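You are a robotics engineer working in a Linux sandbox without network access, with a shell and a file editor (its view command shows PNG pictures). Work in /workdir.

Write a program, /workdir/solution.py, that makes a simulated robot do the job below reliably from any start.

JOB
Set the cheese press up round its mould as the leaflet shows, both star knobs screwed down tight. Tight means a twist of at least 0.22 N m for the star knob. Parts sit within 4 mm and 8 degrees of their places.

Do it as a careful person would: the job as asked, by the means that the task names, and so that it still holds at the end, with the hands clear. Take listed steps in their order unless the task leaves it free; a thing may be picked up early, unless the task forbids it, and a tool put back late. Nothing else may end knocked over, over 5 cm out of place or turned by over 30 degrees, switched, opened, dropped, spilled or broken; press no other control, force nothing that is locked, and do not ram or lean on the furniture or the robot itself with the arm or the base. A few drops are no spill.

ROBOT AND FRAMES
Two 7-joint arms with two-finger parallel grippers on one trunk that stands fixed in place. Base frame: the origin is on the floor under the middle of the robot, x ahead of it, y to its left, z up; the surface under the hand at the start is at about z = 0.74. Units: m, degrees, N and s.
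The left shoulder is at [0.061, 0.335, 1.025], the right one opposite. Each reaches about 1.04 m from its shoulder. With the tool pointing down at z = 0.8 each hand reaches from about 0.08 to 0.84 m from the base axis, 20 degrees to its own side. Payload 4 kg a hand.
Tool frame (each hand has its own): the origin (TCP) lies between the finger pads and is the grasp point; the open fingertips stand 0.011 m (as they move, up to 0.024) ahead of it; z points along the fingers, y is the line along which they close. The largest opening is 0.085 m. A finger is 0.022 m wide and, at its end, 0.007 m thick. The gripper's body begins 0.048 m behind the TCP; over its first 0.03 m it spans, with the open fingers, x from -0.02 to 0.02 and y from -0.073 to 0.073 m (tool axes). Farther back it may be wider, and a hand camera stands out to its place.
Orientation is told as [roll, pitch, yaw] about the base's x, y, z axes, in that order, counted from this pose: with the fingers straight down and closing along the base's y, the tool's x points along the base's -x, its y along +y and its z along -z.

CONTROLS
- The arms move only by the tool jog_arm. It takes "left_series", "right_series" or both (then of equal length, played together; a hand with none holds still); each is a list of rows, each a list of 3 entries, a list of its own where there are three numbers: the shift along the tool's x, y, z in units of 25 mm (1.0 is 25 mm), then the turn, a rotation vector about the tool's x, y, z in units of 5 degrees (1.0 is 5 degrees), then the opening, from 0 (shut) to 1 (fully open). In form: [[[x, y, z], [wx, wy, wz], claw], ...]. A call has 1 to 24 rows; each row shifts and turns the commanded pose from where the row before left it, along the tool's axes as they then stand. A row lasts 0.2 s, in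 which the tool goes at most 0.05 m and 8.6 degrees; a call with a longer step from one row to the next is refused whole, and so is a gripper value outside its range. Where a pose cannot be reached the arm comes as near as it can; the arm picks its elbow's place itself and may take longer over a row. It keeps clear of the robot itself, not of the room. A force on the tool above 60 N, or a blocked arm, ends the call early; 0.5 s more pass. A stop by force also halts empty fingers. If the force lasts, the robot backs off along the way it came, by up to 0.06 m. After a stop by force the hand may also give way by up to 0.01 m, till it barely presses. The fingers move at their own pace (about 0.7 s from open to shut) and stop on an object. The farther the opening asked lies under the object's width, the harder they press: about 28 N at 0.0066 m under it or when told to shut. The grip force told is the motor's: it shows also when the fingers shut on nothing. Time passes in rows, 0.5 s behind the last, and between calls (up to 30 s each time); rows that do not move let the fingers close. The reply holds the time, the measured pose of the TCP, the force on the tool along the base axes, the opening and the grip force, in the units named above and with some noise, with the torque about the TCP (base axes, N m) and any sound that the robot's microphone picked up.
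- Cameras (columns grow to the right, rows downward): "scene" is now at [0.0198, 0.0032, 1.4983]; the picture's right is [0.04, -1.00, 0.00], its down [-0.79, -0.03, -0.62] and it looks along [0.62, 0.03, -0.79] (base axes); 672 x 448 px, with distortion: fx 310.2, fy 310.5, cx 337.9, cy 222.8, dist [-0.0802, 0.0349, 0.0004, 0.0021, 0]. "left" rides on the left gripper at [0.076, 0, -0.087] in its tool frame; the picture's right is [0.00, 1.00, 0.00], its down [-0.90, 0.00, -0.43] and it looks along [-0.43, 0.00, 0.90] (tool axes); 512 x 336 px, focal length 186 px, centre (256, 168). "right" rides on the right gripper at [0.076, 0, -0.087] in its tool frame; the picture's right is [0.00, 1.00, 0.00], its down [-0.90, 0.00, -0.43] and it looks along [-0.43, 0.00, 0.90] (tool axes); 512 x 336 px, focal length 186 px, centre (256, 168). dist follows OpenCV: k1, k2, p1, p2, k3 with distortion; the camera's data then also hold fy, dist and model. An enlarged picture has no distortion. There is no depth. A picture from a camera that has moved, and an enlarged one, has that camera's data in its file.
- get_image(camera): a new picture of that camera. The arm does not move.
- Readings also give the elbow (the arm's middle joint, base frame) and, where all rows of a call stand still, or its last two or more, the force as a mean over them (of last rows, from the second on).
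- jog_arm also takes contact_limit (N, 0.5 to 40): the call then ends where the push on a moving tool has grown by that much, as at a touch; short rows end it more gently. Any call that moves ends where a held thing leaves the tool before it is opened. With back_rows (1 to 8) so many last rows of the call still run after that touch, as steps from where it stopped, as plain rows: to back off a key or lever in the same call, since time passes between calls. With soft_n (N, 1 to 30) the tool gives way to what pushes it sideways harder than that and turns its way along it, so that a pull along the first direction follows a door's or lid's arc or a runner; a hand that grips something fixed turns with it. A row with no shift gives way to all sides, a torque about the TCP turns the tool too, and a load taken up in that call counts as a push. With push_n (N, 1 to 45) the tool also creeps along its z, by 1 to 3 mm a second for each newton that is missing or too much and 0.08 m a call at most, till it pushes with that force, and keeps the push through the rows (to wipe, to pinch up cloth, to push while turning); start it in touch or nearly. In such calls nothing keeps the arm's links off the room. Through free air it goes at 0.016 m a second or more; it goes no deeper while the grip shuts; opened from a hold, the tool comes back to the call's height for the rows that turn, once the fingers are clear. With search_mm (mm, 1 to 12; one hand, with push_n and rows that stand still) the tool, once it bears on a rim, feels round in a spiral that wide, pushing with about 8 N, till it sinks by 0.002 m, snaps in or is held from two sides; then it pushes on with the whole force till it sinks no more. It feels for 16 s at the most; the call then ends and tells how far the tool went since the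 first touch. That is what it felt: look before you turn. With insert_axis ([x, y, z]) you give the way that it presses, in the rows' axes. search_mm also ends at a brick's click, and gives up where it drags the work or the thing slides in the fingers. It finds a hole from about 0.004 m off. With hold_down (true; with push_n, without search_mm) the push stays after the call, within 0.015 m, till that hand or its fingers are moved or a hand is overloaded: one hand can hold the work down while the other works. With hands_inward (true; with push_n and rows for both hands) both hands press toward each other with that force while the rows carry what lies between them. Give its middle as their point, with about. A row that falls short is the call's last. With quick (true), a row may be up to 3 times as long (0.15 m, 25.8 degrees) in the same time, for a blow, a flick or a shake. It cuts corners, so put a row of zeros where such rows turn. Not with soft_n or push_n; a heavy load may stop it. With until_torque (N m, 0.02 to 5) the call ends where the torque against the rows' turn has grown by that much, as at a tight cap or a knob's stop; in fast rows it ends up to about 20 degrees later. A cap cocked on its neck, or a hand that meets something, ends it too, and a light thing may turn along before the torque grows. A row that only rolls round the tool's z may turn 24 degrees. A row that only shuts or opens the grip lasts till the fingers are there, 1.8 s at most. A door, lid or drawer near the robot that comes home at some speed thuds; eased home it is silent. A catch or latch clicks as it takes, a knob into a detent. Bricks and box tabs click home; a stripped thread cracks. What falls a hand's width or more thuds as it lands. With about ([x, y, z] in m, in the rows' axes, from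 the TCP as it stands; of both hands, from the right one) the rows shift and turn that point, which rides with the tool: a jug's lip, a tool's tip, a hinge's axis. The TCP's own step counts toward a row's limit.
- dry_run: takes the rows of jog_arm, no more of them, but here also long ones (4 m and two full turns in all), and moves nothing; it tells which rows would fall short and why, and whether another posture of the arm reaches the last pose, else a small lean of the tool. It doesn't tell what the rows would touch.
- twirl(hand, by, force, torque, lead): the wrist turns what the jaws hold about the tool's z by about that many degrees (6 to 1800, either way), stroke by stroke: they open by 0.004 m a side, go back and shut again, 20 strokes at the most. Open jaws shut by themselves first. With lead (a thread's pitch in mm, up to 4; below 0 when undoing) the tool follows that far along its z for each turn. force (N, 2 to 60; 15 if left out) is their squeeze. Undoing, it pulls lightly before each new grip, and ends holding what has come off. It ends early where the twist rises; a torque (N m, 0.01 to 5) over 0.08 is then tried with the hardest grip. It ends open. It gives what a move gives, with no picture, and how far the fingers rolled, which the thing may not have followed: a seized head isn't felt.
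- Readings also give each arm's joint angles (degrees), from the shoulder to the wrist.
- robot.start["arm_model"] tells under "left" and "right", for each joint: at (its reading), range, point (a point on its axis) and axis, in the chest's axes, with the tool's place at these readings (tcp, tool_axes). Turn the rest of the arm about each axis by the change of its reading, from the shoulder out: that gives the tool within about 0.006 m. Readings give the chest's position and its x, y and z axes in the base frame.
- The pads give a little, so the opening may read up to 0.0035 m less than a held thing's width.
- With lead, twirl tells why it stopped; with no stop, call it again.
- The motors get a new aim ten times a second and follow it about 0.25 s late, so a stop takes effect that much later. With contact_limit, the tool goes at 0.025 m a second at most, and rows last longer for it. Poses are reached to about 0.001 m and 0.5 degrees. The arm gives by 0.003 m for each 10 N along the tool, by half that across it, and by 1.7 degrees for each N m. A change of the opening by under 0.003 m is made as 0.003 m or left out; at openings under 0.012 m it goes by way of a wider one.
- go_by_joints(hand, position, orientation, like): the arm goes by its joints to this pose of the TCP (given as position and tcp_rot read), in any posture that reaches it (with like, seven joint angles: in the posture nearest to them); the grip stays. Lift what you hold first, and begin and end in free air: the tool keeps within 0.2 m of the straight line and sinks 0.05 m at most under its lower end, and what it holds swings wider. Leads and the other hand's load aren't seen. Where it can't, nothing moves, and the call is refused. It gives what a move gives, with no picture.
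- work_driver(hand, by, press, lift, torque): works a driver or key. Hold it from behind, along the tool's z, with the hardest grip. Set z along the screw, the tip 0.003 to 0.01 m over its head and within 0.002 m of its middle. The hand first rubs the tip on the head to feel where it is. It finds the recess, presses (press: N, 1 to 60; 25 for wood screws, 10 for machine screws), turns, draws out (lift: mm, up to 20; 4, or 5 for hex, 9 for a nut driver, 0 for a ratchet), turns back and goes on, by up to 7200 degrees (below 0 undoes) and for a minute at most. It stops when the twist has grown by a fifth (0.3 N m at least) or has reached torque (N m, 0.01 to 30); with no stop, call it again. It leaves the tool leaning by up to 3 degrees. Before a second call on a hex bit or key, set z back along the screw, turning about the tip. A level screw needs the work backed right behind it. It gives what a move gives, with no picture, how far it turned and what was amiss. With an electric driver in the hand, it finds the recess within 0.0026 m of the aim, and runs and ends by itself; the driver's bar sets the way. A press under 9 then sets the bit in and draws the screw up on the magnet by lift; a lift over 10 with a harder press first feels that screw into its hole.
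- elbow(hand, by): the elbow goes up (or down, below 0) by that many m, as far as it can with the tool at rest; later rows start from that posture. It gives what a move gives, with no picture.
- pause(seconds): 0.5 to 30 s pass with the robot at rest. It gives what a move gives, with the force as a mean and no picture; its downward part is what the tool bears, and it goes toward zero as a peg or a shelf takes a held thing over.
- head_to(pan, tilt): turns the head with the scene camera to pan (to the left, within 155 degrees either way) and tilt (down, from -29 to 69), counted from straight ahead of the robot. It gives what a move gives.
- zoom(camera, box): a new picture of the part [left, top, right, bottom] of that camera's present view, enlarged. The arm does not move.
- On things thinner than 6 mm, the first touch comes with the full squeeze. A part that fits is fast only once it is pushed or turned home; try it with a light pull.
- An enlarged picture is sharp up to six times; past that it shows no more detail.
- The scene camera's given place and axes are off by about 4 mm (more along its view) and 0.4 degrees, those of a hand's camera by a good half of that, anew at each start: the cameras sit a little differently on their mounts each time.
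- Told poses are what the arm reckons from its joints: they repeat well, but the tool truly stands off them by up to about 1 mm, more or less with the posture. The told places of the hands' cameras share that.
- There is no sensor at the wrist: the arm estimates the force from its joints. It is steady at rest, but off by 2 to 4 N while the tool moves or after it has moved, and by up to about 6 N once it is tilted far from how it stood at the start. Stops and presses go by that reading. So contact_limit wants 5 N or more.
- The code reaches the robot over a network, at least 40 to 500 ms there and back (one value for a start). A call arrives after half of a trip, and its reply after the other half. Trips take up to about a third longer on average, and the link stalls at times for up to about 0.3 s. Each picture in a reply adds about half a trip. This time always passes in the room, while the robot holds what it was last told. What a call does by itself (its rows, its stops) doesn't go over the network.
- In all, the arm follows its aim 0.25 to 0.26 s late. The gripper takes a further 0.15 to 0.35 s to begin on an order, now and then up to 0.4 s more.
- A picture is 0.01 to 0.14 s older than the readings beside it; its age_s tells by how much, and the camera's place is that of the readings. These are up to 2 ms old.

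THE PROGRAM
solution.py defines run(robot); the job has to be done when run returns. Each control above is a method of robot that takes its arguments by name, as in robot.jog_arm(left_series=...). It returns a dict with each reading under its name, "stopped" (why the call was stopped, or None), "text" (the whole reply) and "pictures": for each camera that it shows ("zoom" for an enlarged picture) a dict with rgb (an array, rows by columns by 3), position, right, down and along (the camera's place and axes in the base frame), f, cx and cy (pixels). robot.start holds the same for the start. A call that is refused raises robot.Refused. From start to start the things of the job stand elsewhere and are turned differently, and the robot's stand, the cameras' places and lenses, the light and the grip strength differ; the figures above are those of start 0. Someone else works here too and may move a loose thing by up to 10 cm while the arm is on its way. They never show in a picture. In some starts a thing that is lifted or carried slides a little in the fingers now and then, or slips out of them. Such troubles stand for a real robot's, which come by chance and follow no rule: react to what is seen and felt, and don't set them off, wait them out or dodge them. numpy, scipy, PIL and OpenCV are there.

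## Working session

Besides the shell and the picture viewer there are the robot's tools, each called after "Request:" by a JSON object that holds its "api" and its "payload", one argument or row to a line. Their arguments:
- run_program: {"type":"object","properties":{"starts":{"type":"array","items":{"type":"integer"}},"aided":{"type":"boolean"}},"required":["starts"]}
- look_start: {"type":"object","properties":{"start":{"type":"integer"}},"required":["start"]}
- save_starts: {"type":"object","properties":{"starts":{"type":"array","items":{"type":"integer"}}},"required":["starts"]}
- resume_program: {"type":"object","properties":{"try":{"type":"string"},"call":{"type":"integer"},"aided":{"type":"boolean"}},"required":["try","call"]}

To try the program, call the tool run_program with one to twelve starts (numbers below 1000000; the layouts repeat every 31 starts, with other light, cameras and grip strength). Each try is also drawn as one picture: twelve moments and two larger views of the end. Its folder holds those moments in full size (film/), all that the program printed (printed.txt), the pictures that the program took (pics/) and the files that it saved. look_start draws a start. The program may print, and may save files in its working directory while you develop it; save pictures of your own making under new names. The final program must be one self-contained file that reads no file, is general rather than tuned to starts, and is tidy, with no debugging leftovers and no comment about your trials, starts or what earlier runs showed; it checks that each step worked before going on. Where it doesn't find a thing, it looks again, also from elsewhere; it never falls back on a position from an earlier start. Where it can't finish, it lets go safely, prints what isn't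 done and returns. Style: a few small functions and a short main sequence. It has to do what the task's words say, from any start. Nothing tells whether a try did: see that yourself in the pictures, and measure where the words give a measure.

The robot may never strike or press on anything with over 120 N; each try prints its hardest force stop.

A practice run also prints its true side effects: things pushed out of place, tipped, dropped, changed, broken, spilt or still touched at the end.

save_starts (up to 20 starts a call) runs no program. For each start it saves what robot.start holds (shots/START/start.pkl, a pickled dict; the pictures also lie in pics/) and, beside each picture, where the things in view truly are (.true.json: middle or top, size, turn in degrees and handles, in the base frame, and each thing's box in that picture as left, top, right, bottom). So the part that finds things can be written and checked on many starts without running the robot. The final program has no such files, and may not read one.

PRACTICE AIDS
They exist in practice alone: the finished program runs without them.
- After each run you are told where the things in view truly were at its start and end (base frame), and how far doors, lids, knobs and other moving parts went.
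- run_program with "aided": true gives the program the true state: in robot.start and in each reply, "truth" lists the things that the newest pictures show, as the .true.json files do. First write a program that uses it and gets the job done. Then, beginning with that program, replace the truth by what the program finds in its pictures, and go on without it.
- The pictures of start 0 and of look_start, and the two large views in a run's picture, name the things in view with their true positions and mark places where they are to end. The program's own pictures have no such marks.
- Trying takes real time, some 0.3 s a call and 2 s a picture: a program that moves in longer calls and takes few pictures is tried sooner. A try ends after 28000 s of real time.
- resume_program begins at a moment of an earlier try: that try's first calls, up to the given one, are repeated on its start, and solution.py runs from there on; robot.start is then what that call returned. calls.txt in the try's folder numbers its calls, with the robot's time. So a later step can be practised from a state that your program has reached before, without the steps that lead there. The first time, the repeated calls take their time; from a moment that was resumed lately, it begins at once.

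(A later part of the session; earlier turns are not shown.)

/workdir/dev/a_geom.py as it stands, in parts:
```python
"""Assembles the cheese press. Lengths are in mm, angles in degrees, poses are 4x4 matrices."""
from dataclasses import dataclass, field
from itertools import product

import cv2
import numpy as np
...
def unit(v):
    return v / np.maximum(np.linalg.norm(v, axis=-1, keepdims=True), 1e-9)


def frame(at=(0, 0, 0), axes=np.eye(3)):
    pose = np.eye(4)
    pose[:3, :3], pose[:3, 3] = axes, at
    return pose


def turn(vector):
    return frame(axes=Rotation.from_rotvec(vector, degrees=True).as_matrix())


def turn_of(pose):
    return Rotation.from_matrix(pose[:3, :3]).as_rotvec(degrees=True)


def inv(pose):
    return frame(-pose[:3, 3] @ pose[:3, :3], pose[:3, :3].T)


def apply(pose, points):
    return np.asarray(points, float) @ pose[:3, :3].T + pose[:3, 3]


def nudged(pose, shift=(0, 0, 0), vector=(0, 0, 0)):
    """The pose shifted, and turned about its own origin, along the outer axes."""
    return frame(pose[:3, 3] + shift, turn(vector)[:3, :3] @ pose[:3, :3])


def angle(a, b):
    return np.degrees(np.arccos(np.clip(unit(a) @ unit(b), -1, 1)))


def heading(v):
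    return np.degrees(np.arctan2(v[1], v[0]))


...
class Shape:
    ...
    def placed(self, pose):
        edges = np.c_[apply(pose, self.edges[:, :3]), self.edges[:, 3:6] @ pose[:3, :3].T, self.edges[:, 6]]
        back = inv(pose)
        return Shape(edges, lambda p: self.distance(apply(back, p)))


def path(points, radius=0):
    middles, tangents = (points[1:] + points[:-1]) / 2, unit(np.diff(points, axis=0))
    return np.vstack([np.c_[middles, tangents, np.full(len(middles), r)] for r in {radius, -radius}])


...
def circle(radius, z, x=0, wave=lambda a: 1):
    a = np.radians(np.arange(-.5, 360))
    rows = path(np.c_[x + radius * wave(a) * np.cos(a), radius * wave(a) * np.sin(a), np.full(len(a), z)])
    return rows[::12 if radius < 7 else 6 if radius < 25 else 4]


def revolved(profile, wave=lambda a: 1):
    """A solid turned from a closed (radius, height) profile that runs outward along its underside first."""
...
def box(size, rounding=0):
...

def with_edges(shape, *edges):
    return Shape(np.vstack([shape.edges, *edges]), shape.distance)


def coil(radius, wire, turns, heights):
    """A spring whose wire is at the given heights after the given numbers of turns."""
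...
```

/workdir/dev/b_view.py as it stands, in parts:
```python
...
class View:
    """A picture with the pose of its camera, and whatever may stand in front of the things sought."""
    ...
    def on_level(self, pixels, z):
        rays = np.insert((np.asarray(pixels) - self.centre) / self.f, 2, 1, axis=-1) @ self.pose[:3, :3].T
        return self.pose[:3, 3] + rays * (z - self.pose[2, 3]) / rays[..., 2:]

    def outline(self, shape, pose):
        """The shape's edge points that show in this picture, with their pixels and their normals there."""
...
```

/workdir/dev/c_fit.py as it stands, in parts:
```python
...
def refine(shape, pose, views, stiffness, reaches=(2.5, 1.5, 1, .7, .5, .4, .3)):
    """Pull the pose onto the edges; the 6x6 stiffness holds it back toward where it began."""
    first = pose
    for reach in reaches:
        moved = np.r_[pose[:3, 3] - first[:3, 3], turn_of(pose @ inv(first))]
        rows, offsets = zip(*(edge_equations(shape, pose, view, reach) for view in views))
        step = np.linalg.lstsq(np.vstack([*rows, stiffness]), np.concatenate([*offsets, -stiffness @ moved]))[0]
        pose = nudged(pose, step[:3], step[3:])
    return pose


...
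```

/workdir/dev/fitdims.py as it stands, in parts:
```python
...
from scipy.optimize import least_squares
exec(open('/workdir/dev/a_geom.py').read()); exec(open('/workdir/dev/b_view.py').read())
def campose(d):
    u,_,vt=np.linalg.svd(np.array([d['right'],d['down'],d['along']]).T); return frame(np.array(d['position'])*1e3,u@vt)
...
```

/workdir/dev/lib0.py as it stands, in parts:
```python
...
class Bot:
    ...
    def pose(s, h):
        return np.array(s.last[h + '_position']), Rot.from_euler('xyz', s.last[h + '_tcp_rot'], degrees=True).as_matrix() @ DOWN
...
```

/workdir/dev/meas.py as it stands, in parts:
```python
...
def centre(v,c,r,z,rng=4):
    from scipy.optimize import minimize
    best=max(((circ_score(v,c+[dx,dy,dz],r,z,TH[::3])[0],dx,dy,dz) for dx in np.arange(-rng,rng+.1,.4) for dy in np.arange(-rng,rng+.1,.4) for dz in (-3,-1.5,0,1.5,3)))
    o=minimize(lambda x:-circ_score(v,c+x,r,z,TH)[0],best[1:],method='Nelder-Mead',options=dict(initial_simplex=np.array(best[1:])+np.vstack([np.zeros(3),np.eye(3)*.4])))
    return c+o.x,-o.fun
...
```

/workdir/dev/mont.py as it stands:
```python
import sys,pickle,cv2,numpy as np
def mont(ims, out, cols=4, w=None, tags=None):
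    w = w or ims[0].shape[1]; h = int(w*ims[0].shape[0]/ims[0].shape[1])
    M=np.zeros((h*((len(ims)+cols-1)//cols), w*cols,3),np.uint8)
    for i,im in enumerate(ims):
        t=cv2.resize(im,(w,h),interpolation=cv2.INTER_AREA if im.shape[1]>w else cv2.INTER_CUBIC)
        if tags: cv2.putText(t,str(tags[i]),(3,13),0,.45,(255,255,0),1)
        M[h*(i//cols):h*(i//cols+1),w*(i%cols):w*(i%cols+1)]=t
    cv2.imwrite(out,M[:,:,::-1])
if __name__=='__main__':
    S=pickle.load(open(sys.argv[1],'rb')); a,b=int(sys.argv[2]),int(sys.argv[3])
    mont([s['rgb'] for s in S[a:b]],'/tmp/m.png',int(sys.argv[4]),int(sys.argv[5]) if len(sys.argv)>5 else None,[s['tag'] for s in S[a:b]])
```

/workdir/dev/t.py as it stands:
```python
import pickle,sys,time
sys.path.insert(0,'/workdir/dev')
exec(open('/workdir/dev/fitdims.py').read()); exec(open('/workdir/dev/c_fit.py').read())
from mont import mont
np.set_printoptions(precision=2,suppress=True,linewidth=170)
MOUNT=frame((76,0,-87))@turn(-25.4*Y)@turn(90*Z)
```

View /workdir/runs/006_start10/film/04_45s.png

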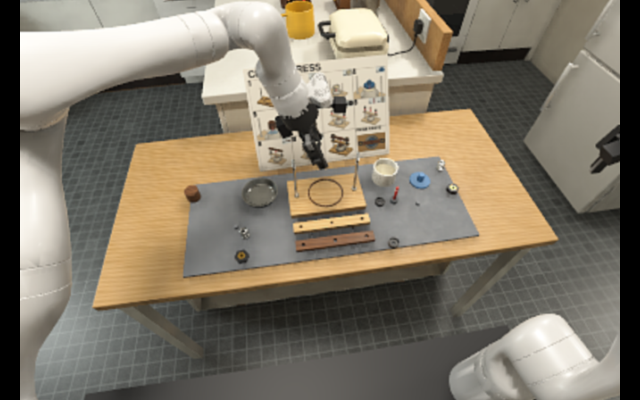

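View /workdir/runs/006_start10/pics/007_scene.png

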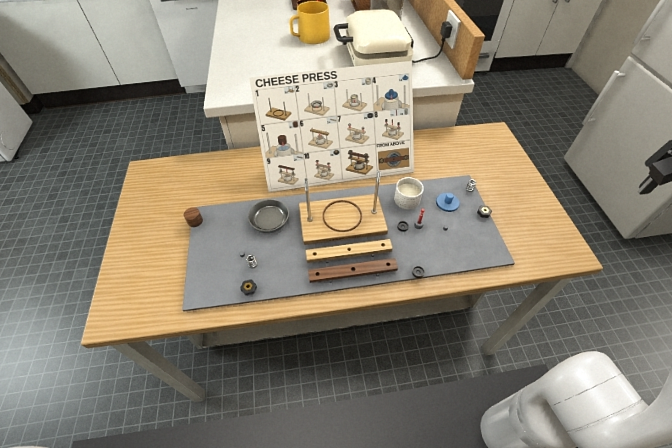

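```bash
cd /workdir && python3 - <<'E'
import re
s=open('dev/a_geom.py').read()
s=s.replace('''from dataclasses import dataclass, field
from itertools import product
''','''from dataclasses import dataclass
from functools import cache
from itertools import product
''')
s=s.replace('''def angle(a, b):''','''def raised(pose, height):
    return frame(pose[:3, 3] + height * Z, pose[:3, :3])


def difference(pose, other):
    """The shift and the turn that lead from the other pose to this one."""
    return np.r_[pose[:3, 3] - other[:3, 3], turn_of(pose @ inv(other))]


def angle(a, b):''')
s=s.replace('''def with_edges(''','''def block(low, high, rounding=0):
    return box(np.subtract(high, low), rounding).placed(frame(np.add(low, high) / 2))


def with_edges(''')
open('dev/a_geom.py','w').write(s)
s=open('dev/c_fit.py').read()
s=s.replace("        moved = np.r_[pose[:3, 3] - first[:3, 3], turn_of(pose @ inv(first))]\n","        moved = difference(pose, first)\n")
open('dev/c_fit.py','w').write(s)
E
cat > dev/d_parts.py <<'E'


# ---------------------------------------------------------------- the parts

TABLE, BOARD, ROD_X, ROD_TOP = 740, 750, 82.3, 168


@dataclass(eq=False)
class Part:
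    """Grips are (cost, pose of the fingertips in the part); the part looks the same every spin degrees."""
    name: str
    shape: Shape
    width: float = 0
    grips: list = ()
    spin: int = 15
    pose: np.ndarray = None

    def __post_init__(self):
        points = self.shape.edges[:, :3]
        self.height = points[:, 2].max()
        self.radius = np.linalg.norm(points - self.height / 2 * Z, axis=1).max() + 2

    @property
    def middle(self):
        return apply(self.pose, self.height / 2 * Z)

    def distance(self, points):
        return self.shape.distance(apply(inv(self.pose), points))


def pinches(low, shifts=(0,), leans=(0, 12, -12, 22, -22, 33, -33, 45, -45)):
    """Grips from above, leaning about the closing line, with the pads' lowest corner at the given height."""
    grips = []
    for lean, shift in product(leans, shifts):
        side = np.sign(lean) or 1
        corner = frame((side * (11 * (1 - abs(lean) / 45) + shift), 0, low)) @ turn(lean * Y) @ turn(180 * X)
        grips.append((abs(lean) / 15 + abs(shift) / 12, corner @ frame((-side * 11, 0, 0))))
    return grips


def star(depth):
    return lambda a: 1 - depth * (1 - np.cos(6 * a)) / 2


def make_base():
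    rod = revolved([(0, 26), (3.85, 26), (3.85, 166.7), (3, ROD_TOP), (0, ROD_TOP)])
    ring = revolved([(46.5, 20), (50, 20), (50, 25), (48, 25), (46.5, 23.5)])
    plate = block((-105, -62, 0), (105, 62, 20), 2.3)
    return Part("base", plate + ring + rod.placed(frame(ROD_X * X)) + rod.placed(frame(-ROD_X * X)), spin=180)


def make_tray():
    shape = revolved([(0, 0), (44.7, 0), (52, 20), (49.5, 20), (42.9, 2.4), (38.5, 2.4), (38.5, 5.5),
                      (37.25, 5.5), (36.1, 2.4), (0, 2.4)])
    wall = frame((0, 46.8, 0)) @ turn(-20 * X)
    grips = [(cost, frame(9 * Z) @ wall @ grip) for cost, grip in pinches(0, leans=(0, 12, -12, 22, -22))]
    return Part("tray", shape, 3.5, grips)


def make_mould():
    return Part("mould", revolved([(0, 0), (35, 0), (35, 50), (32.45, 50), (32.45, 29.3), (0, 29.3)]), 70, pinches(27))


def make_follower():
    shape = revolved([(0, 0), (30, 0), (31, 1), (31, 7), (30, 8), (10, 8), (10, 30.6), (8.6, 32), (0, 32)])
    return Part("follower", shape, 20, pinches(15))


def make_pusher():
    shape = revolved([(0, 0), (19.4, 0), (20, .6), (20, 33.4), (19.4, 34), (0, 34)])
    return Part("pusher block", shape, 40, pinches(16))


def make_bar(name, height, middle):
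    holes = [circle(r, z, x) for x, r in ((-ROD_X, 4.78), (0, middle), (ROD_X, 4.78)) for z in (0, height)]
    shape = with_edges(block((-102, -14, 0), (102, 14, height)), *holes)
    return Part(name, shape, 28, pinches(2, (0, 20, -20, 40, -40)), 180)


def make_cup():
    shape = revolved([(4.6, 0), (13.7, 0), (14, .3), (14, 10), (12.5, 10), (11.55, 9), (11.55, 4), (5.4, 4), (4.6, 3.1)])
    return Part("spring cup", shape, 28, pinches(1.7))


def make_spring():
    return Part("spring", coil(8.83, 2.05, [0, 1, 5, 6], [2.45, 3.2, 26.8, 27.7]), 21.8, pinches(9, (0, 7)))


def make_pin():
    shape = revolved([(0, 0), (2.9, 0), (3.8, .9), (3.8, 63.1), (2.9, 64), (0, 64)])
    bands = [circle(3.8, z + side) for z in (46, 51, 56) for side in (-.8, .8)]
    return Part("pin", with_edges(shape, *bands), 7.6, pinches(42, (0, 12.5)))


def make_knob():
    grip = revolved([(4.28, 6.4), (16.7, 6.4), (18.1, 7.8), (18.1, 17.6), (16.7, 19), (4.28, 19)], star(.145))
    grip.edges = grip.edges[np.hypot(*grip.edges[:, :2].T) > 6]
    hub = revolved([(4.28, 0), (9, 0), (9, 6.4), (4.28, 6.4)])
    return Part("knob", with_edges(grip + hub, circle(9.8, 19, wave=star(.18)), circle(4.28, 19)), 31.5, pinches(6), 60)


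def make_board():
    shape = block((-390, -150, 0), (390, 150, 10))
    return Part("board", shape, spin=180)
E
cat > dev/e_arm.py <<'E'


# ---------------------------------------------------------------- the arms

MOUNT = frame((76, 0, -87)) @ turn(-25.4 * Y) @ turn(90 * Z)
UPPER_ARM, FOREARM, WRIST, OPEN = 420.8, 314.4, 309.5, 85


def fingertip(width):
    """How far the fingertips stand ahead of the TCP at that opening."""
    return np.sqrt(57.5 ** 2 - (width / 2 - 5.7) ** 2) - 33


@cache
def fingers(width):
    finger = block((-11, 0, -38), (11, 7, 0)) + block((-9, 7, -38), (9, 12, -11)) + block((-20, 2, -62), (20, 33, -38))
    finger = finger.placed(frame((0, width / 2, fingertip(width))))
    return finger + finger.placed(turn(180 * Z))


@cache
def gripper(width):
    """The whole hand, with some room to spare round its body and its camera."""
    links = block((-24, -width / 2 - 36, -90), (24, width / 2 + 36, -56))
    body = block((-45, -50, -150), (45, 50, -76), 12) + block((-54, -54, -370), (54, 54, -130), 30)
    return fingers(width) + links + body + block((40, -30, -130), (108, 30, -70), 8)


def camera_pose(picture):
    axes = Rotation.from_matrix(np.transpose([picture[key] for key in ("right", "down", "along")]))
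    return frame(np.array(picture["position"]) * 1000, axes.as_matrix())


def zoom(robot, camera, lens, point, radius):
    """An enlarged picture round a point that is given in the camera's axes."""
    size = np.array(lens["rgb"].shape[1::-1])
    scale = lens["f"] / max(point[2], 1)
    half = size * np.clip(radius * scale / size[1], 1 / 12, 1 / 2)
    middle = np.clip(point[:2] * scale + (lens["cx"], lens["cy"]), half, size - half)
    return robot.zoom(camera=camera, box=np.r_[middle - half, middle + half].tolist())["pictures"]["zoom"]


def swing(pose):
    """The turn that leans the tool from pointing straight down."""
    return unit(np.cross(-Z, pose[:3, 2])) * angle(-Z, pose[:3, 2])


def hand_pose(position, lean, twist):
    return frame(position) @ turn(lean) @ turn(twist * Z) @ turn(180 * X)


class Arm:
    def __init__(self, robot, name, side):
        self.robot, self.name, self.side = robot, name, side
        self.shoulder = np.array([61, 335 * side, 1025])
        self.width, self.mount, self.load, self.hold = OPEN, MOUNT, None, None
        self.read(robot.start)
        self.lens = robot.start["pictures"][name]
        self.lens_offset = difference(camera_pose(self.lens), self.pose @ MOUNT)[:3]

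    def read(self, reply):
        axes = Rotation.from_euler("xyz", reply[self.name + "_tcp_rot"], degrees=True).as_matrix()
        self.pose = frame(np.array(reply[self.name + "_position"]) * 1000, axes) @ turn(180 * Y)
        self.opening = reply[self.name + "_opening"] * 1000
        self.force = np.array(reply[self.name + "_contact_force"])
        self.moment = np.array(reply[self.name + "_moment"])

    def call(self, control, **arguments):
        reply = getattr(self.robot, control)(**arguments)
        self.read(reply)
        dev_call(self, control, arguments, reply)  #DEV
        return reply

    def strain(self, pose):
        """Near zero where the arm is at ease, infinite where it cannot go."""
        wrist = apply(pose, -WRIST * Z) - self.shoulder
        span, along = np.linalg.norm(wrist), unit(wrist)
        if not 310 < span < 724:
            return np.inf
        share = (UPPER_ARM ** 2 - FOREARM ** 2 + span ** 2) / (2 * span)
        elbow = share * along + np.sqrt(UPPER_ARM ** 2 - share ** 2) * unit(Z - along * along[2])
        forearm = (wrist - elbow) @ pose[:3, :3]
        bend, roll, lean = angle(forearm, Z), abs(heading(forearm)), angle(pose[:3, 2], -Z)
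        across = -self.side * (wrist[1] + self.shoulder[1])
        if not 15 < bend < 112 or roll > 155 or lean > 58 or across > 200:
            return np.inf
        excess = np.array([(span - 680) / 20, (380 - span) / 50, (bend - 100) / 8, (35 - bend) / 10,
                           (roll - 110) / 35, (lean - 20) / 25, across / 100])
        return (np.maximum(excess, 0) ** 2).sum()

    def twist(self, pose):
        """The camera's heading round the tool, counted so that it never passes the wrist's stop."""
        outward = heading(pose[:3, 3] - self.shoulder)
        return outward + (heading((turn(-swing(pose)) @ pose)[:3, 0]) - outward + 180) % 360 - 180

    def route(self, corners, step=30):
        """The poses, one for each row, on straight lines through the corners."""
        poses = []
        for ends in zip(corners, corners[1:]):
            first, last = (np.r_[pose[:3, 3], swing(pose), self.twist(pose)] for pose in ends)
            shift, lean, twist = (np.linalg.norm(change) for change in np.split(last - first, [3, 6]))
            count = int(np.ceil(max(shift / step, (lean + twist) / 8)))
            poses += [hand_pose(v[:3], v[3:6], v[6]) for v in np.linspace(first, last, count + 1)[1:]]
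        return poses

    def rows(self, poses):
        steps = [inv(a) @ b for a, b in zip([self.pose, *poses], poses)]
        return [[(step[:3, 3] / 25).tolist(), (turn_of(step) / 5).tolist(), self.width / OPEN] for step in steps]

    def follow(self, poses, **options):
        """True if nothing stopped the arm."""
        rows = self.rows(poses)
        return not any(self.call("jog_arm", **{self.name + "_series": rows[i:i + 24]}, **options)["stopped"]
                       for i in range(0, len(rows), 24))

    def move(self, goal, step=30, **options):
        return self.follow(self.route([self.pose, goal], step) + [goal], **options)

    def settle(self, goal):
        """Close in on a near pose until the readings agree with it."""
        for _ in range(4):
            error = difference(self.pose, goal)
            if np.linalg.norm(error[:3]) < .25 and np.linalg.norm(error[3:]) < .2:
                return
            self.move(goal, 8)

    def grip(self, width):
        self.width = float(np.clip(width, 0, OPEN))
        self.follow([self.pose] * 4)

    def look(self, point, radius):
        picture = zoom(self.robot, self.name, self.lens, apply(inv(self.pose @ self.mount), point), radius)
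        tool = nudged(camera_pose(picture), -self.lens_offset) @ inv(MOUNT)
        view = View(picture, tool @ self.mount, fingers(round(self.opening)).placed(tool).distance)
        view.tool = tool
        return view
E
```

```text
(no output)
```

```bash
cd /workdir && cat > dev/f_plan.py <<'E'


# ---------------------------------------------------------------- planning

def gaps(shape, pose, parts):
    """The room between the shape at that pose and each of the parts near it."""
    found = [99]
    for part in parts:
        into = inv(part.pose) @ pose
        if shape.distance(apply(inv(pose), part.middle)) < part.radius + 20:
            found.append(min(part.shape.distance(apply(into, shape.edges[::2, :3])).min(),
                             shape.distance(apply(inv(into), part.shape.edges[::2, :3])).min()))
    return np.array(found)


def crowding(width, pose, parts):
    room = gaps(gripper(width), pose, parts)
    return np.inf if room.min() < .6 else (np.maximum(1 - room / 10, 0) ** 2).sum() * 2


def backed_off(pose, distance):
    """The tool drawn back upward in the plane of its pads."""
    return nudged(pose, distance * unit(Z - pose[:3, 1] * pose[2, 1]))


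def opened(part):
    return min(part.width + 13, OPEN)


def cheapest(options, extra, bound=np.inf):
    """The (cost, choice) with the lowest cost once the costly extra(choice) is added."""
    best = bound, None
    for cost, choice in sorted(options, key=lambda option: option[0]):
        if cost >= best[0]:
            break
        best = min(best, (cost + extra(choice), choice), key=lambda option: option[0])
    return best


def best_spin(arm, part, pose, grip, rise, others, bound=np.inf):
    """The cheapest tool pose for this grip on the part at that pose, with room to rise."""
    def extra(tool):
        cost = max(crowding(width, tool, others) for width in (part.width, opened(part)))
        return cost if cost == np.inf else cost + max(crowding(opened(part), backed_off(tool, height), others)
                                                      for height in np.arange(20, rise, 20))

    tools = [pose @ turn(spin * Z) @ grip @ frame(-fingertip(part.width) * Z) for spin in range(0, 360, part.spin)]
    return cheapest([(arm.strain(tool) + arm.strain(raised(tool, rise)), tool) for tool in tools], extra, bound)


def plan_carry(arms, part, seat, rise, others):
    """The arm and the tool poses with which to take the part and to put it on its seat."""
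    best = np.inf, None
    for (cost, grip), arm in product(sorted(part.grips, key=lambda g: g[0]), arms):
        cost += max(-arm.side * part.pose[1, 3], 0) / 100
        taking, take = best_spin(arm, part, part.pose, grip, 45, others, best[0] - cost)
        if take is not None:
            putting, put = best_spin(arm, part, seat, grip, rise, others, best[0] - cost - taking)
            if put is not None:
                best = cost + taking + putting, (arm, take, put)
    note("plan", part.name, best[0], best[1] and (best[1][0].name, angle(best[1][1][:3, 2], -Z), best[1][0].twist(best[1][1]), best[1][0].twist(best[1][2])))  #DEV
    return best[1]


def within_reach(arm, pose):
    wrist = apply(pose, -WRIST * Z) - arm.shoulder
    return nudged(pose, -unit(wrist) * max(np.linalg.norm(wrist) - 723, 0))


def travel(arm, goal, others):
    """Go to the goal over the lowest level that is clear of everything."""
    shape = gripper(round(max(arm.width, arm.opening)))
    if arm.load:
        shape += arm.load.shape.placed(arm.hold)
    ends = arm.pose, goal
    wanted = min(20, *(gaps(shape, end, others).min() - 2 for end in ends))
    best = -np.inf, None
    for level in np.arange(min(end[2, 3] for end in ends), 1150, 30):
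        corners = [arm.pose, *(raised(end, max(level - end[2, 3], 0)) for end in ends), goal]
        poses = [within_reach(arm, pose) for pose in arm.route(corners, 25)] + [goal]
        room = min(gaps(shape, pose, others).min() for pose in poses)
        best = max(best, (room, poses), key=lambda option: option[0])
        if room >= wanted:
            break
    return arm.follow(best[1] + [goal] * 2)


def viewpoints(arm, part, others, count, apart):
    """Tool poses whose camera sees the part aslant, each from a direction of its own."""
    middle, sights = part.middle, []
    outward = unit((middle - arm.shoulder) * (1, 1, 0))
    poses = [hand_pose(middle, lean * np.cross(outward, Z), twist) @ frame(-(part.radius * .7 + back) * Z)
             for lean, twist, back in product((0, 15, 30, 45), range(0, 360, 20), (55, 85, 130))]

    def sight(pose):
        return (pose @ MOUNT)[:3, 3] - middle

    def hindrance(pose):
        ray = middle + np.linspace(.15, 1, 30)[:, None] * sight(pose)
        if gaps(gripper(OPEN), pose, [part, *others]).min() < 18:
            return np.inf
        return sum(5 for other in others if other.distance(ray).min() < 8)

    for _ in range(count):
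        options = [(arm.strain(pose) + abs(arm.twist(pose) - arm.twist(arm.pose)) / 200 + np.linalg.norm(sight(pose)) / 40
                    + angle(pose[:3, 2], -Z) / 50, pose) for pose in poses
                   if 19 < angle(sight(pose), Z) < 55 and all(angle(sight(pose), s) > apart for s in sights)]
        pose = cheapest(options, hindrance)[1]
        if pose is not None:
            sights.append(sight(pose))
            yield pose
E
cat > dev/z_dev.py <<'E'


import pickle, time  #DEV
DEV = dict(t0=time.time(), n=0, sim=0, shots=[], truth=None, verbose=False)
np.set_printoptions(precision=2, suppress=True, linewidth=170)


def fmt(x):
    if isinstance(x, (float, np.floating)): return f"{x:.2f}"
    if isinstance(x, tuple): return "(" + " ".join(fmt(y) for y in x) + ")"
    return str(x)


def note(*a):
    line = f"[{DEV['sim']:.0f}] " + " ".join(fmt(x) for x in a)
    open("log.txt", "a").write(line + "\n")


def dev_call(arm, control, arguments, reply):
    DEV["sim"] = reply["time_s"]
    if reply["stopped"]: note("  STOP", arm.name, control, reply["stopped"], arm.pose[:3, 3], arm.force)
    elif DEV["verbose"]: note("  ", arm.name, control, arm.pose[:3, 3], arm.force, arm.moment, arm.opening)


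def dev_shot(tag, views, fits):
    """fits: list of (shape, pose)"""
    for view in views:
        im = cv2.resize(view.rgb, None, fx=2, fy=2, interpolation=cv2.INTER_CUBIC)
        for (shape, pose), col in zip(fits, [(0, 255, 0), (255, 0, 255), (0, 255, 255), (255, 255, 0)] * 9):
            for u in view.outline(shape, pose)[1]:
                cv2.circle(im, tuple(np.round((u + .5) * 2 - .5).astype(int).tolist()), 1, col, -1)
        DEV["n"] += 1
        cv2.imwrite(f"v{DEV['n']:03d}_{tag.replace(' ', '_')}.jpg", im[:, :, ::-1], [cv2.IMWRITE_JPEG_QUALITY, 88])
        with open("views.pkl", "ab") as f:
            pickle.dump(dict(n=DEV["n"], tag=tag, png=cv2.imencode(".png", view.rgb)[1], f=view.f, cx=view.centre[0] + .5, cy=view.centre[1] + .5,
                             pose=view.pose, tool=getattr(view, "tool", None), fits=[p for _, p in fits], opening=getattr(view, "opening", None)), f)
E
python3 - <<'E'
import json,glob
for s in (10,0,5):
    for t in json.load(open(f'/workdir/shots/{s}/pics/000_scene.true.json'))['things']:
        print(s,t['name'],t['centre'],t['size'],t['yaw'],t['tilt'],t['foot_top_z'])
E
```

```text
10 cheese press base [0.585, -0.11, 0.834] [0.21, 0.124, 0.168] -90.0 0 [0.75, 0.918]
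10 whey tray [0.62, 0.075, 0.76] [0.104, 0.104, 0.02] -90.0 0 [0.75, 0.77]
10 filled cheese mould [0.63, -0.295, 0.775] [0.07, 0.07, 0.05] -90.0 0 [0.75, 0.8]
10 blue follower disc [0.601, -0.399, 0.766] [0.062, 0.062, 0.032] -26.0 0 [0.75, 0.782]
10 pusher block [0.644, 0.269, 0.767] [0.04, 0.04, 0.034] -75.0 0 [0.75, 0.784]
10 pale pressure bar [0.483, -0.11, 0.765] [0.204, 0.028, 0.014] -90.0 0 [0.758, 0.772]
10 red gauge pin [0.54, -0.3, 0.782] [0.008, 0.008, 0.064] -90.0 0 [0.75, 0.814]
10 spring cup [0.541, -0.259, 0.755] [0.028, 0.028, 0.01] 173.0 0 [0.75, 0.76]
10 steel spring [0.489, 0.12, 0.765] [0.022, 0.022, 0.03] 50.0 0 [0.75, 0.78]
10 spring cup [0.407, -0.26, 0.755] [0.028, 0.028, 0.01] 15.0 0 [0.75, 0.76]
10 steel spring [0.64, -0.478, 0.765] [0.022, 0.022, 0.03] 56.0 0 [0.75, 0.78]
10 dark top bar [0.43, -0.11, 0.764] [0.204, 0.028, 0.012] -90.0 0 [0.758, 0.77]
10 star knob [0.423, 0.129, 0.759] [0.034, 0.032, 0.019] -174.0 0 [0.75, 0.769]
10 star knob [0.549, -0.48, 0.759] [0.034, 0.032, 0.019] 46.0 0 [0.75, 0.769]
10 grey parts board [0.545, -0.11, 0.752] [0.78, 0.3, 0.024] -90.0 0 [0.74, 0.764]
10 cheese press leaflet [0.823, -0.132, 0.873] [0.42, 0.193, 0.265] -88.0 0 [0.74, 1.005]
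0 cheese press base [0.635, -0.01, 0.834] [0.21, 0.124, 0.168] -90.0 0 [0.75, 0.918]
0 whey tray [0.466, 0.377, 0.76] [0.104, 0.104, 0.02] -50.0 0 [0.75, 0.77]
0 filled cheese mould [0.68, -0.195, 0.775] [0.07, 0.07, 0.05] -90.0 0 [0.75, 0.8]
0 blue follower disc [0.698, -0.375, 0.766] [0.062, 0.062, 0.032] -165.0 0 [0.75, 0.782]
0 pusher block [0.777, 0.307, 0.757] [0.04, 0.04, 0.034] -40.0 0 [0.74, 0.774]
0 pale pressure bar [0.533, -0.01, 0.765] [0.204, 0.028, 0.014] -90.0 0 [0.758, 0.772]
0 red gauge pin [0.59, -0.2, 0.782] [0.008, 0.008, 0.064] -90.0 0 [0.75, 0.814]
0 spring cup [0.481, 0.211, 0.755] [0.028, 0.028, 0.01] -147.0 0 [0.75, 0.76]
0 steel spring [0.598, 0.289, 0.765] [0.022, 0.022, 0.03] 6.0 0 [0.75, 0.78]
0 spring cup [0.471, -0.164, 0.755] [0.028, 0.028, 0.01] 101.0 0 [0.75, 0.76]
0 steel spring [0.629, -0.386, 0.765] [0.022, 0.022, 0.03] -93.0 0 [0.75, 0.78]
0 dark top bar [0.43, -0.087, 0.752] [0.204, 0.028, 0.012] -95.0 16 [0.74, 0.764]
0 star knob [0.575, 0.132, 0.759] [0.034, 0.032, 0.019] 117.0 0 [0.75, 0.769]
0 star knob [0.533, -0.411, 0.751] [0.034, 0.032, 0.019] 110.0 13 [0.737, 0.765]
0 grey parts board [0.595, -0.01, 0.752] [0.78, 0.3, 0.024] -90.0 0 [0.74, 0.764]
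0 cheese press leaflet [0.871, -0.014, 0.873] [0.42, 0.193, 0.265] -89.0 0 [0.74, 1.005]
5 cheese press base [0.735, 0.07, 0.834] [0.21, 0.124, 0.168] -90.0 0 [0.75, 0.918]
5 whey tray [0.77, 0.255, 0.76] [0.104, 0.104, 0.02] -90.0 0 [0.75, 0.77]
5 filled cheese mould [0.78, -0.115, 0.775] [0.07, 0.07, 0.05] -90.0 0 [0.75, 0.8]
5 blue follower disc [0.712, -0.24, 0.766] [0.062, 0.062, 0.032] -10.0 0 [0.75, 0.782]
5 pusher block [0.771, 0.423, 0.767] [0.04, 0.04, 0.034] 141.0 0 [0.75, 0.784]
5 pale pressure bar [0.633, 0.069, 0.765] [0.204, 0.028, 0.014] -90.0 0 [0.758, 0.772]
5 red gauge pin [0.69, -0.121, 0.782] [0.008, 0.008, 0.064] -90.0 0 [0.75, 0.814]
5 spring cup [0.687, 0.301, 0.755] [0.028, 0.028, 0.01] -64.0 0 [0.75, 0.76]
5 steel spring [0.661, 0.405, 0.765] [0.022, 0.022, 0.03] -17.0 0 [0.75, 0.78]
5 spring cup [0.653, -0.134, 0.755] [0.028, 0.028, 0.01] 47.0 0 [0.75, 0.76]
5 steel spring [0.785, -0.282, 0.765] [0.022, 0.022, 0.03] -103.0 0 [0.75, 0.78]
5 dark top bar [0.58, 0.069, 0.764] [0.204, 0.028, 0.012] -90.0 0 [0.758, 0.77]
5 star knob [0.582, 0.33, 0.759] [0.034, 0.032, 0.019] -131.0 0 [0.75, 0.769]
5 star knob [0.688, -0.331, 0.751] [0.034, 0.032, 0.019] 128.0 12 [0.737, 0.766]
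5 grey parts board [0.695, 0.069, 0.752] [0.78, 0.3, 0.024] -90.0 0 [0.74, 0.764]
```

```bash
cd /workdir && wc -l dev/*.py
```

```text
  149 dev/a_geom.py
   78 dev/b_view.py
   80 dev/c_fit.py
  104 dev/d_parts.py
   24 dev/e1.py
   31 dev/e2.py
   31 dev/e3.py
  136 dev/e_arm.py
  111 dev/f_plan.py
   35 dev/fitdims.py
   53 dev/lib0.py
   36 dev/meas.py
   12 dev/mont.py
    6 dev/t.py
   36 dev/z_dev.py
  922 total
```

```bash
cd /workdir && ls runs/001_start0/pics | head -40; python3 - <<'E'
import pickle,cv2,sys
sys.path.insert(0,'dev')
from mont import mont
S=pickle.load(open('runs/004_start0/shots.pkl','rb'))
print([s['tag'] for s in S])
S=pickle.load(open('runs/005_start0/shots.pkl','rb'))
print([s['tag'] for s in S])
E
```

```text
000_left.json
000_left.png
000_right.json
000_right.png
000_scene.json
000_scene.png
002_scene.json
002_scene.png
003_zoom.json
003_zoom.png
004_zoom.json
004_zoom.png
005_zoom.json
005_zoom.png
006_zoom.json
006_zoom.png
007_zoom.json
007_zoom.png
008_zoom.json
008_zoom.png
009_zoom.json
009_zoom.png
['tray_-20', 'tray_0', 'tray_30', 'cup_-20', 'cup_0', 'cup_30', 'spring_-20', 'spring_0', 'spring_30', 'knob_-20', 'knob_0', 'knob_30', 'pusher_10', 'pusher_30', 'mould_-20', 'mould_0', 'mould_30', 'follower_-20', 'follower_0', 'follower_30', 'pin_-20', 'pin_0', 'pin_30']
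['base0', 'rodL0', 'rodR0', 'base1', 'rodL1', 'rodR1', 'base2', 'rodL2', 'rodR2', 'base3', 'rodL3', 'rodR3', 'pale0', 'paleM0', 'paleE0', 'pale1', 'paleM1', 'paleE1', 'dark', 'darkM', 'darkE', 'fingers0.085', 'fingers0.028', 'fingers0', 'side', 'front', 'front']
```

```bash
cd /workdir && cat > /tmp/o.py <<'E'
exec(open('/workdir/dev/t.py').read())
import json
S=pickle.load(open('runs/005_start0/shots.pkl','rb'))
ims=[]
for s in S:
    if s['tag'] in('base0','base2','pale0','pale1','dark','side','front'): ims.append((s['rgb'],s['tag']))
for i in (3,4,5):
    ims.append((cv2.imread(f'runs/001_start0/pics/00{i}_zoom.png')[:,:,::-1],str(i)))
mont([i for i,_ in ims],'/tmp/m.png',3,512,[t for _,t in ims])
E
python3 /tmp/o.py
```

```text
(no output)
```

View /tmp/m.png

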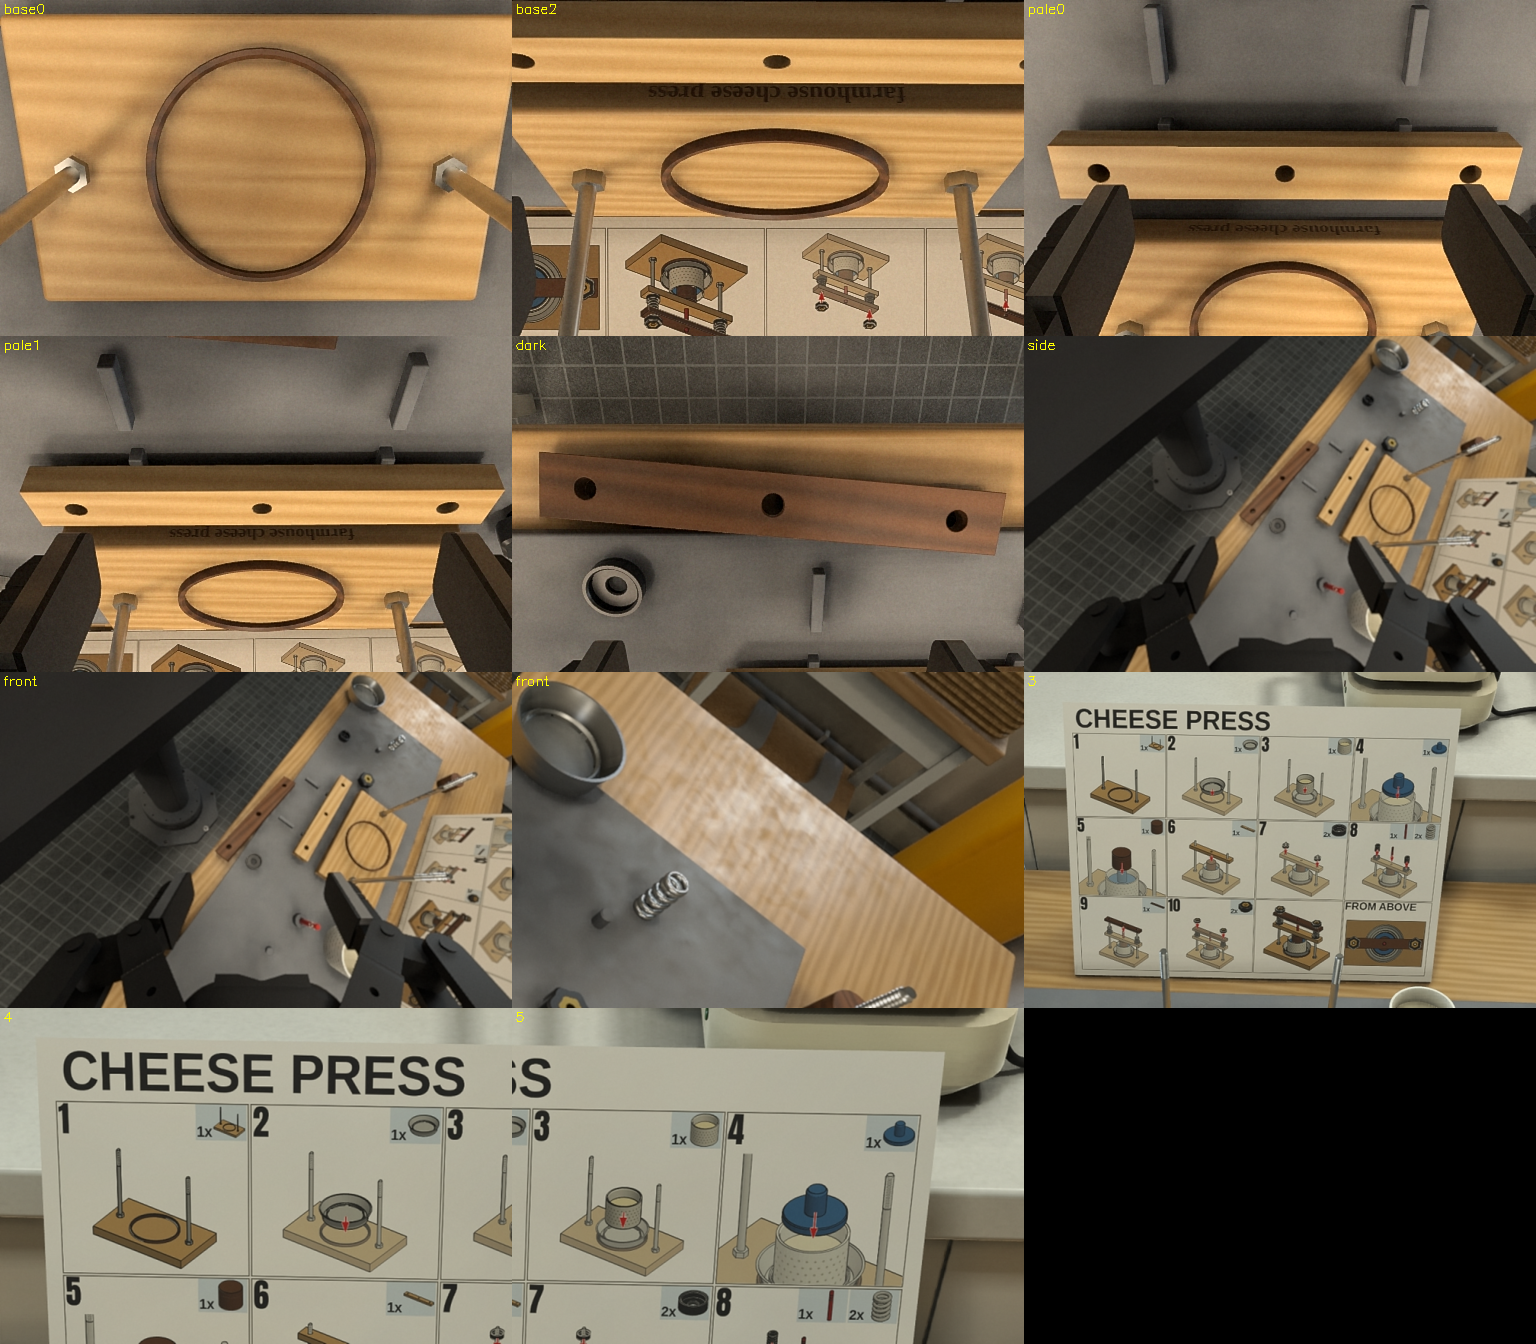

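```bash
cd /workdir && cat > /tmp/o.py <<'E'
exec(open('/workdir/dev/t.py').read())
S={s['tag']:s for s in pickle.load(open('runs/005_start0/shots.pkl','rb'))[::-1]}
def V(t,corr=True):
    s=S[t]; p=campose(s)
    return View(s,p)
v=V('pale0'); print(S['pale0']['cam'])
for u in [(1147-1024,8),(1163-1024,8),(1150-1024,83),(1167-1024,83),(1413-1024,8),(1430-1024,8),(1405-1024,84),(1421-1024,84),(1165-1024,122),(1405-1024,122)]:
    print(u,v.on_level(u,758)-[595,-10,0])
v=V('dark'); print(S['dark']['cam'])
for u in [(813-512,572-336),(826-512,572-336),(811-512,631-336),(823-512,631-336),(812-512,658-336)]:
    print(u,v.on_level(u,758)-[595,-10,0])
S=pickle.load(open('runs/005_start0/shots.pkl','rb'))
v=View(S[-1],campose(S[-1])); print(v.on_level((603-512,918-672),755)-[595,-10,0], v.scale([595,240,755]))
E
python3 /tmp/o.py
```

```text
left
(123, 8) [-128.46  -54.94  758.  ]
(139, 8) [-128.49  -48.35  758.  ]
(126, 83) [-95.09 -57.73 758.  ]
(143, 83) [-95.13 -50.17 758.  ]
(389, 8) [-129.     54.42  758.  ]
(406, 8) [-129.03   61.4   758.  ]
(381, 84) [-95.25  55.42 758.  ]
(397, 84) [-95.29  62.51 758.  ]
(141, 122) [-75.62 -53.12 758.  ]
(381, 122) [-76.29  57.83 758.  ]
left
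(301, 236) [-128.24  -55.53  758.  ]
(314, 236) [-128.22  -49.21  758.  ]
(299, 295) [-93.78 -55.02 758.  ]
(311, 295) [-93.74 -48.76 758.  ]
(300, 322) [-76.23 -53.73 758.  ]
[-20.89 257.24 755.  ] 1.2827545178165778
```

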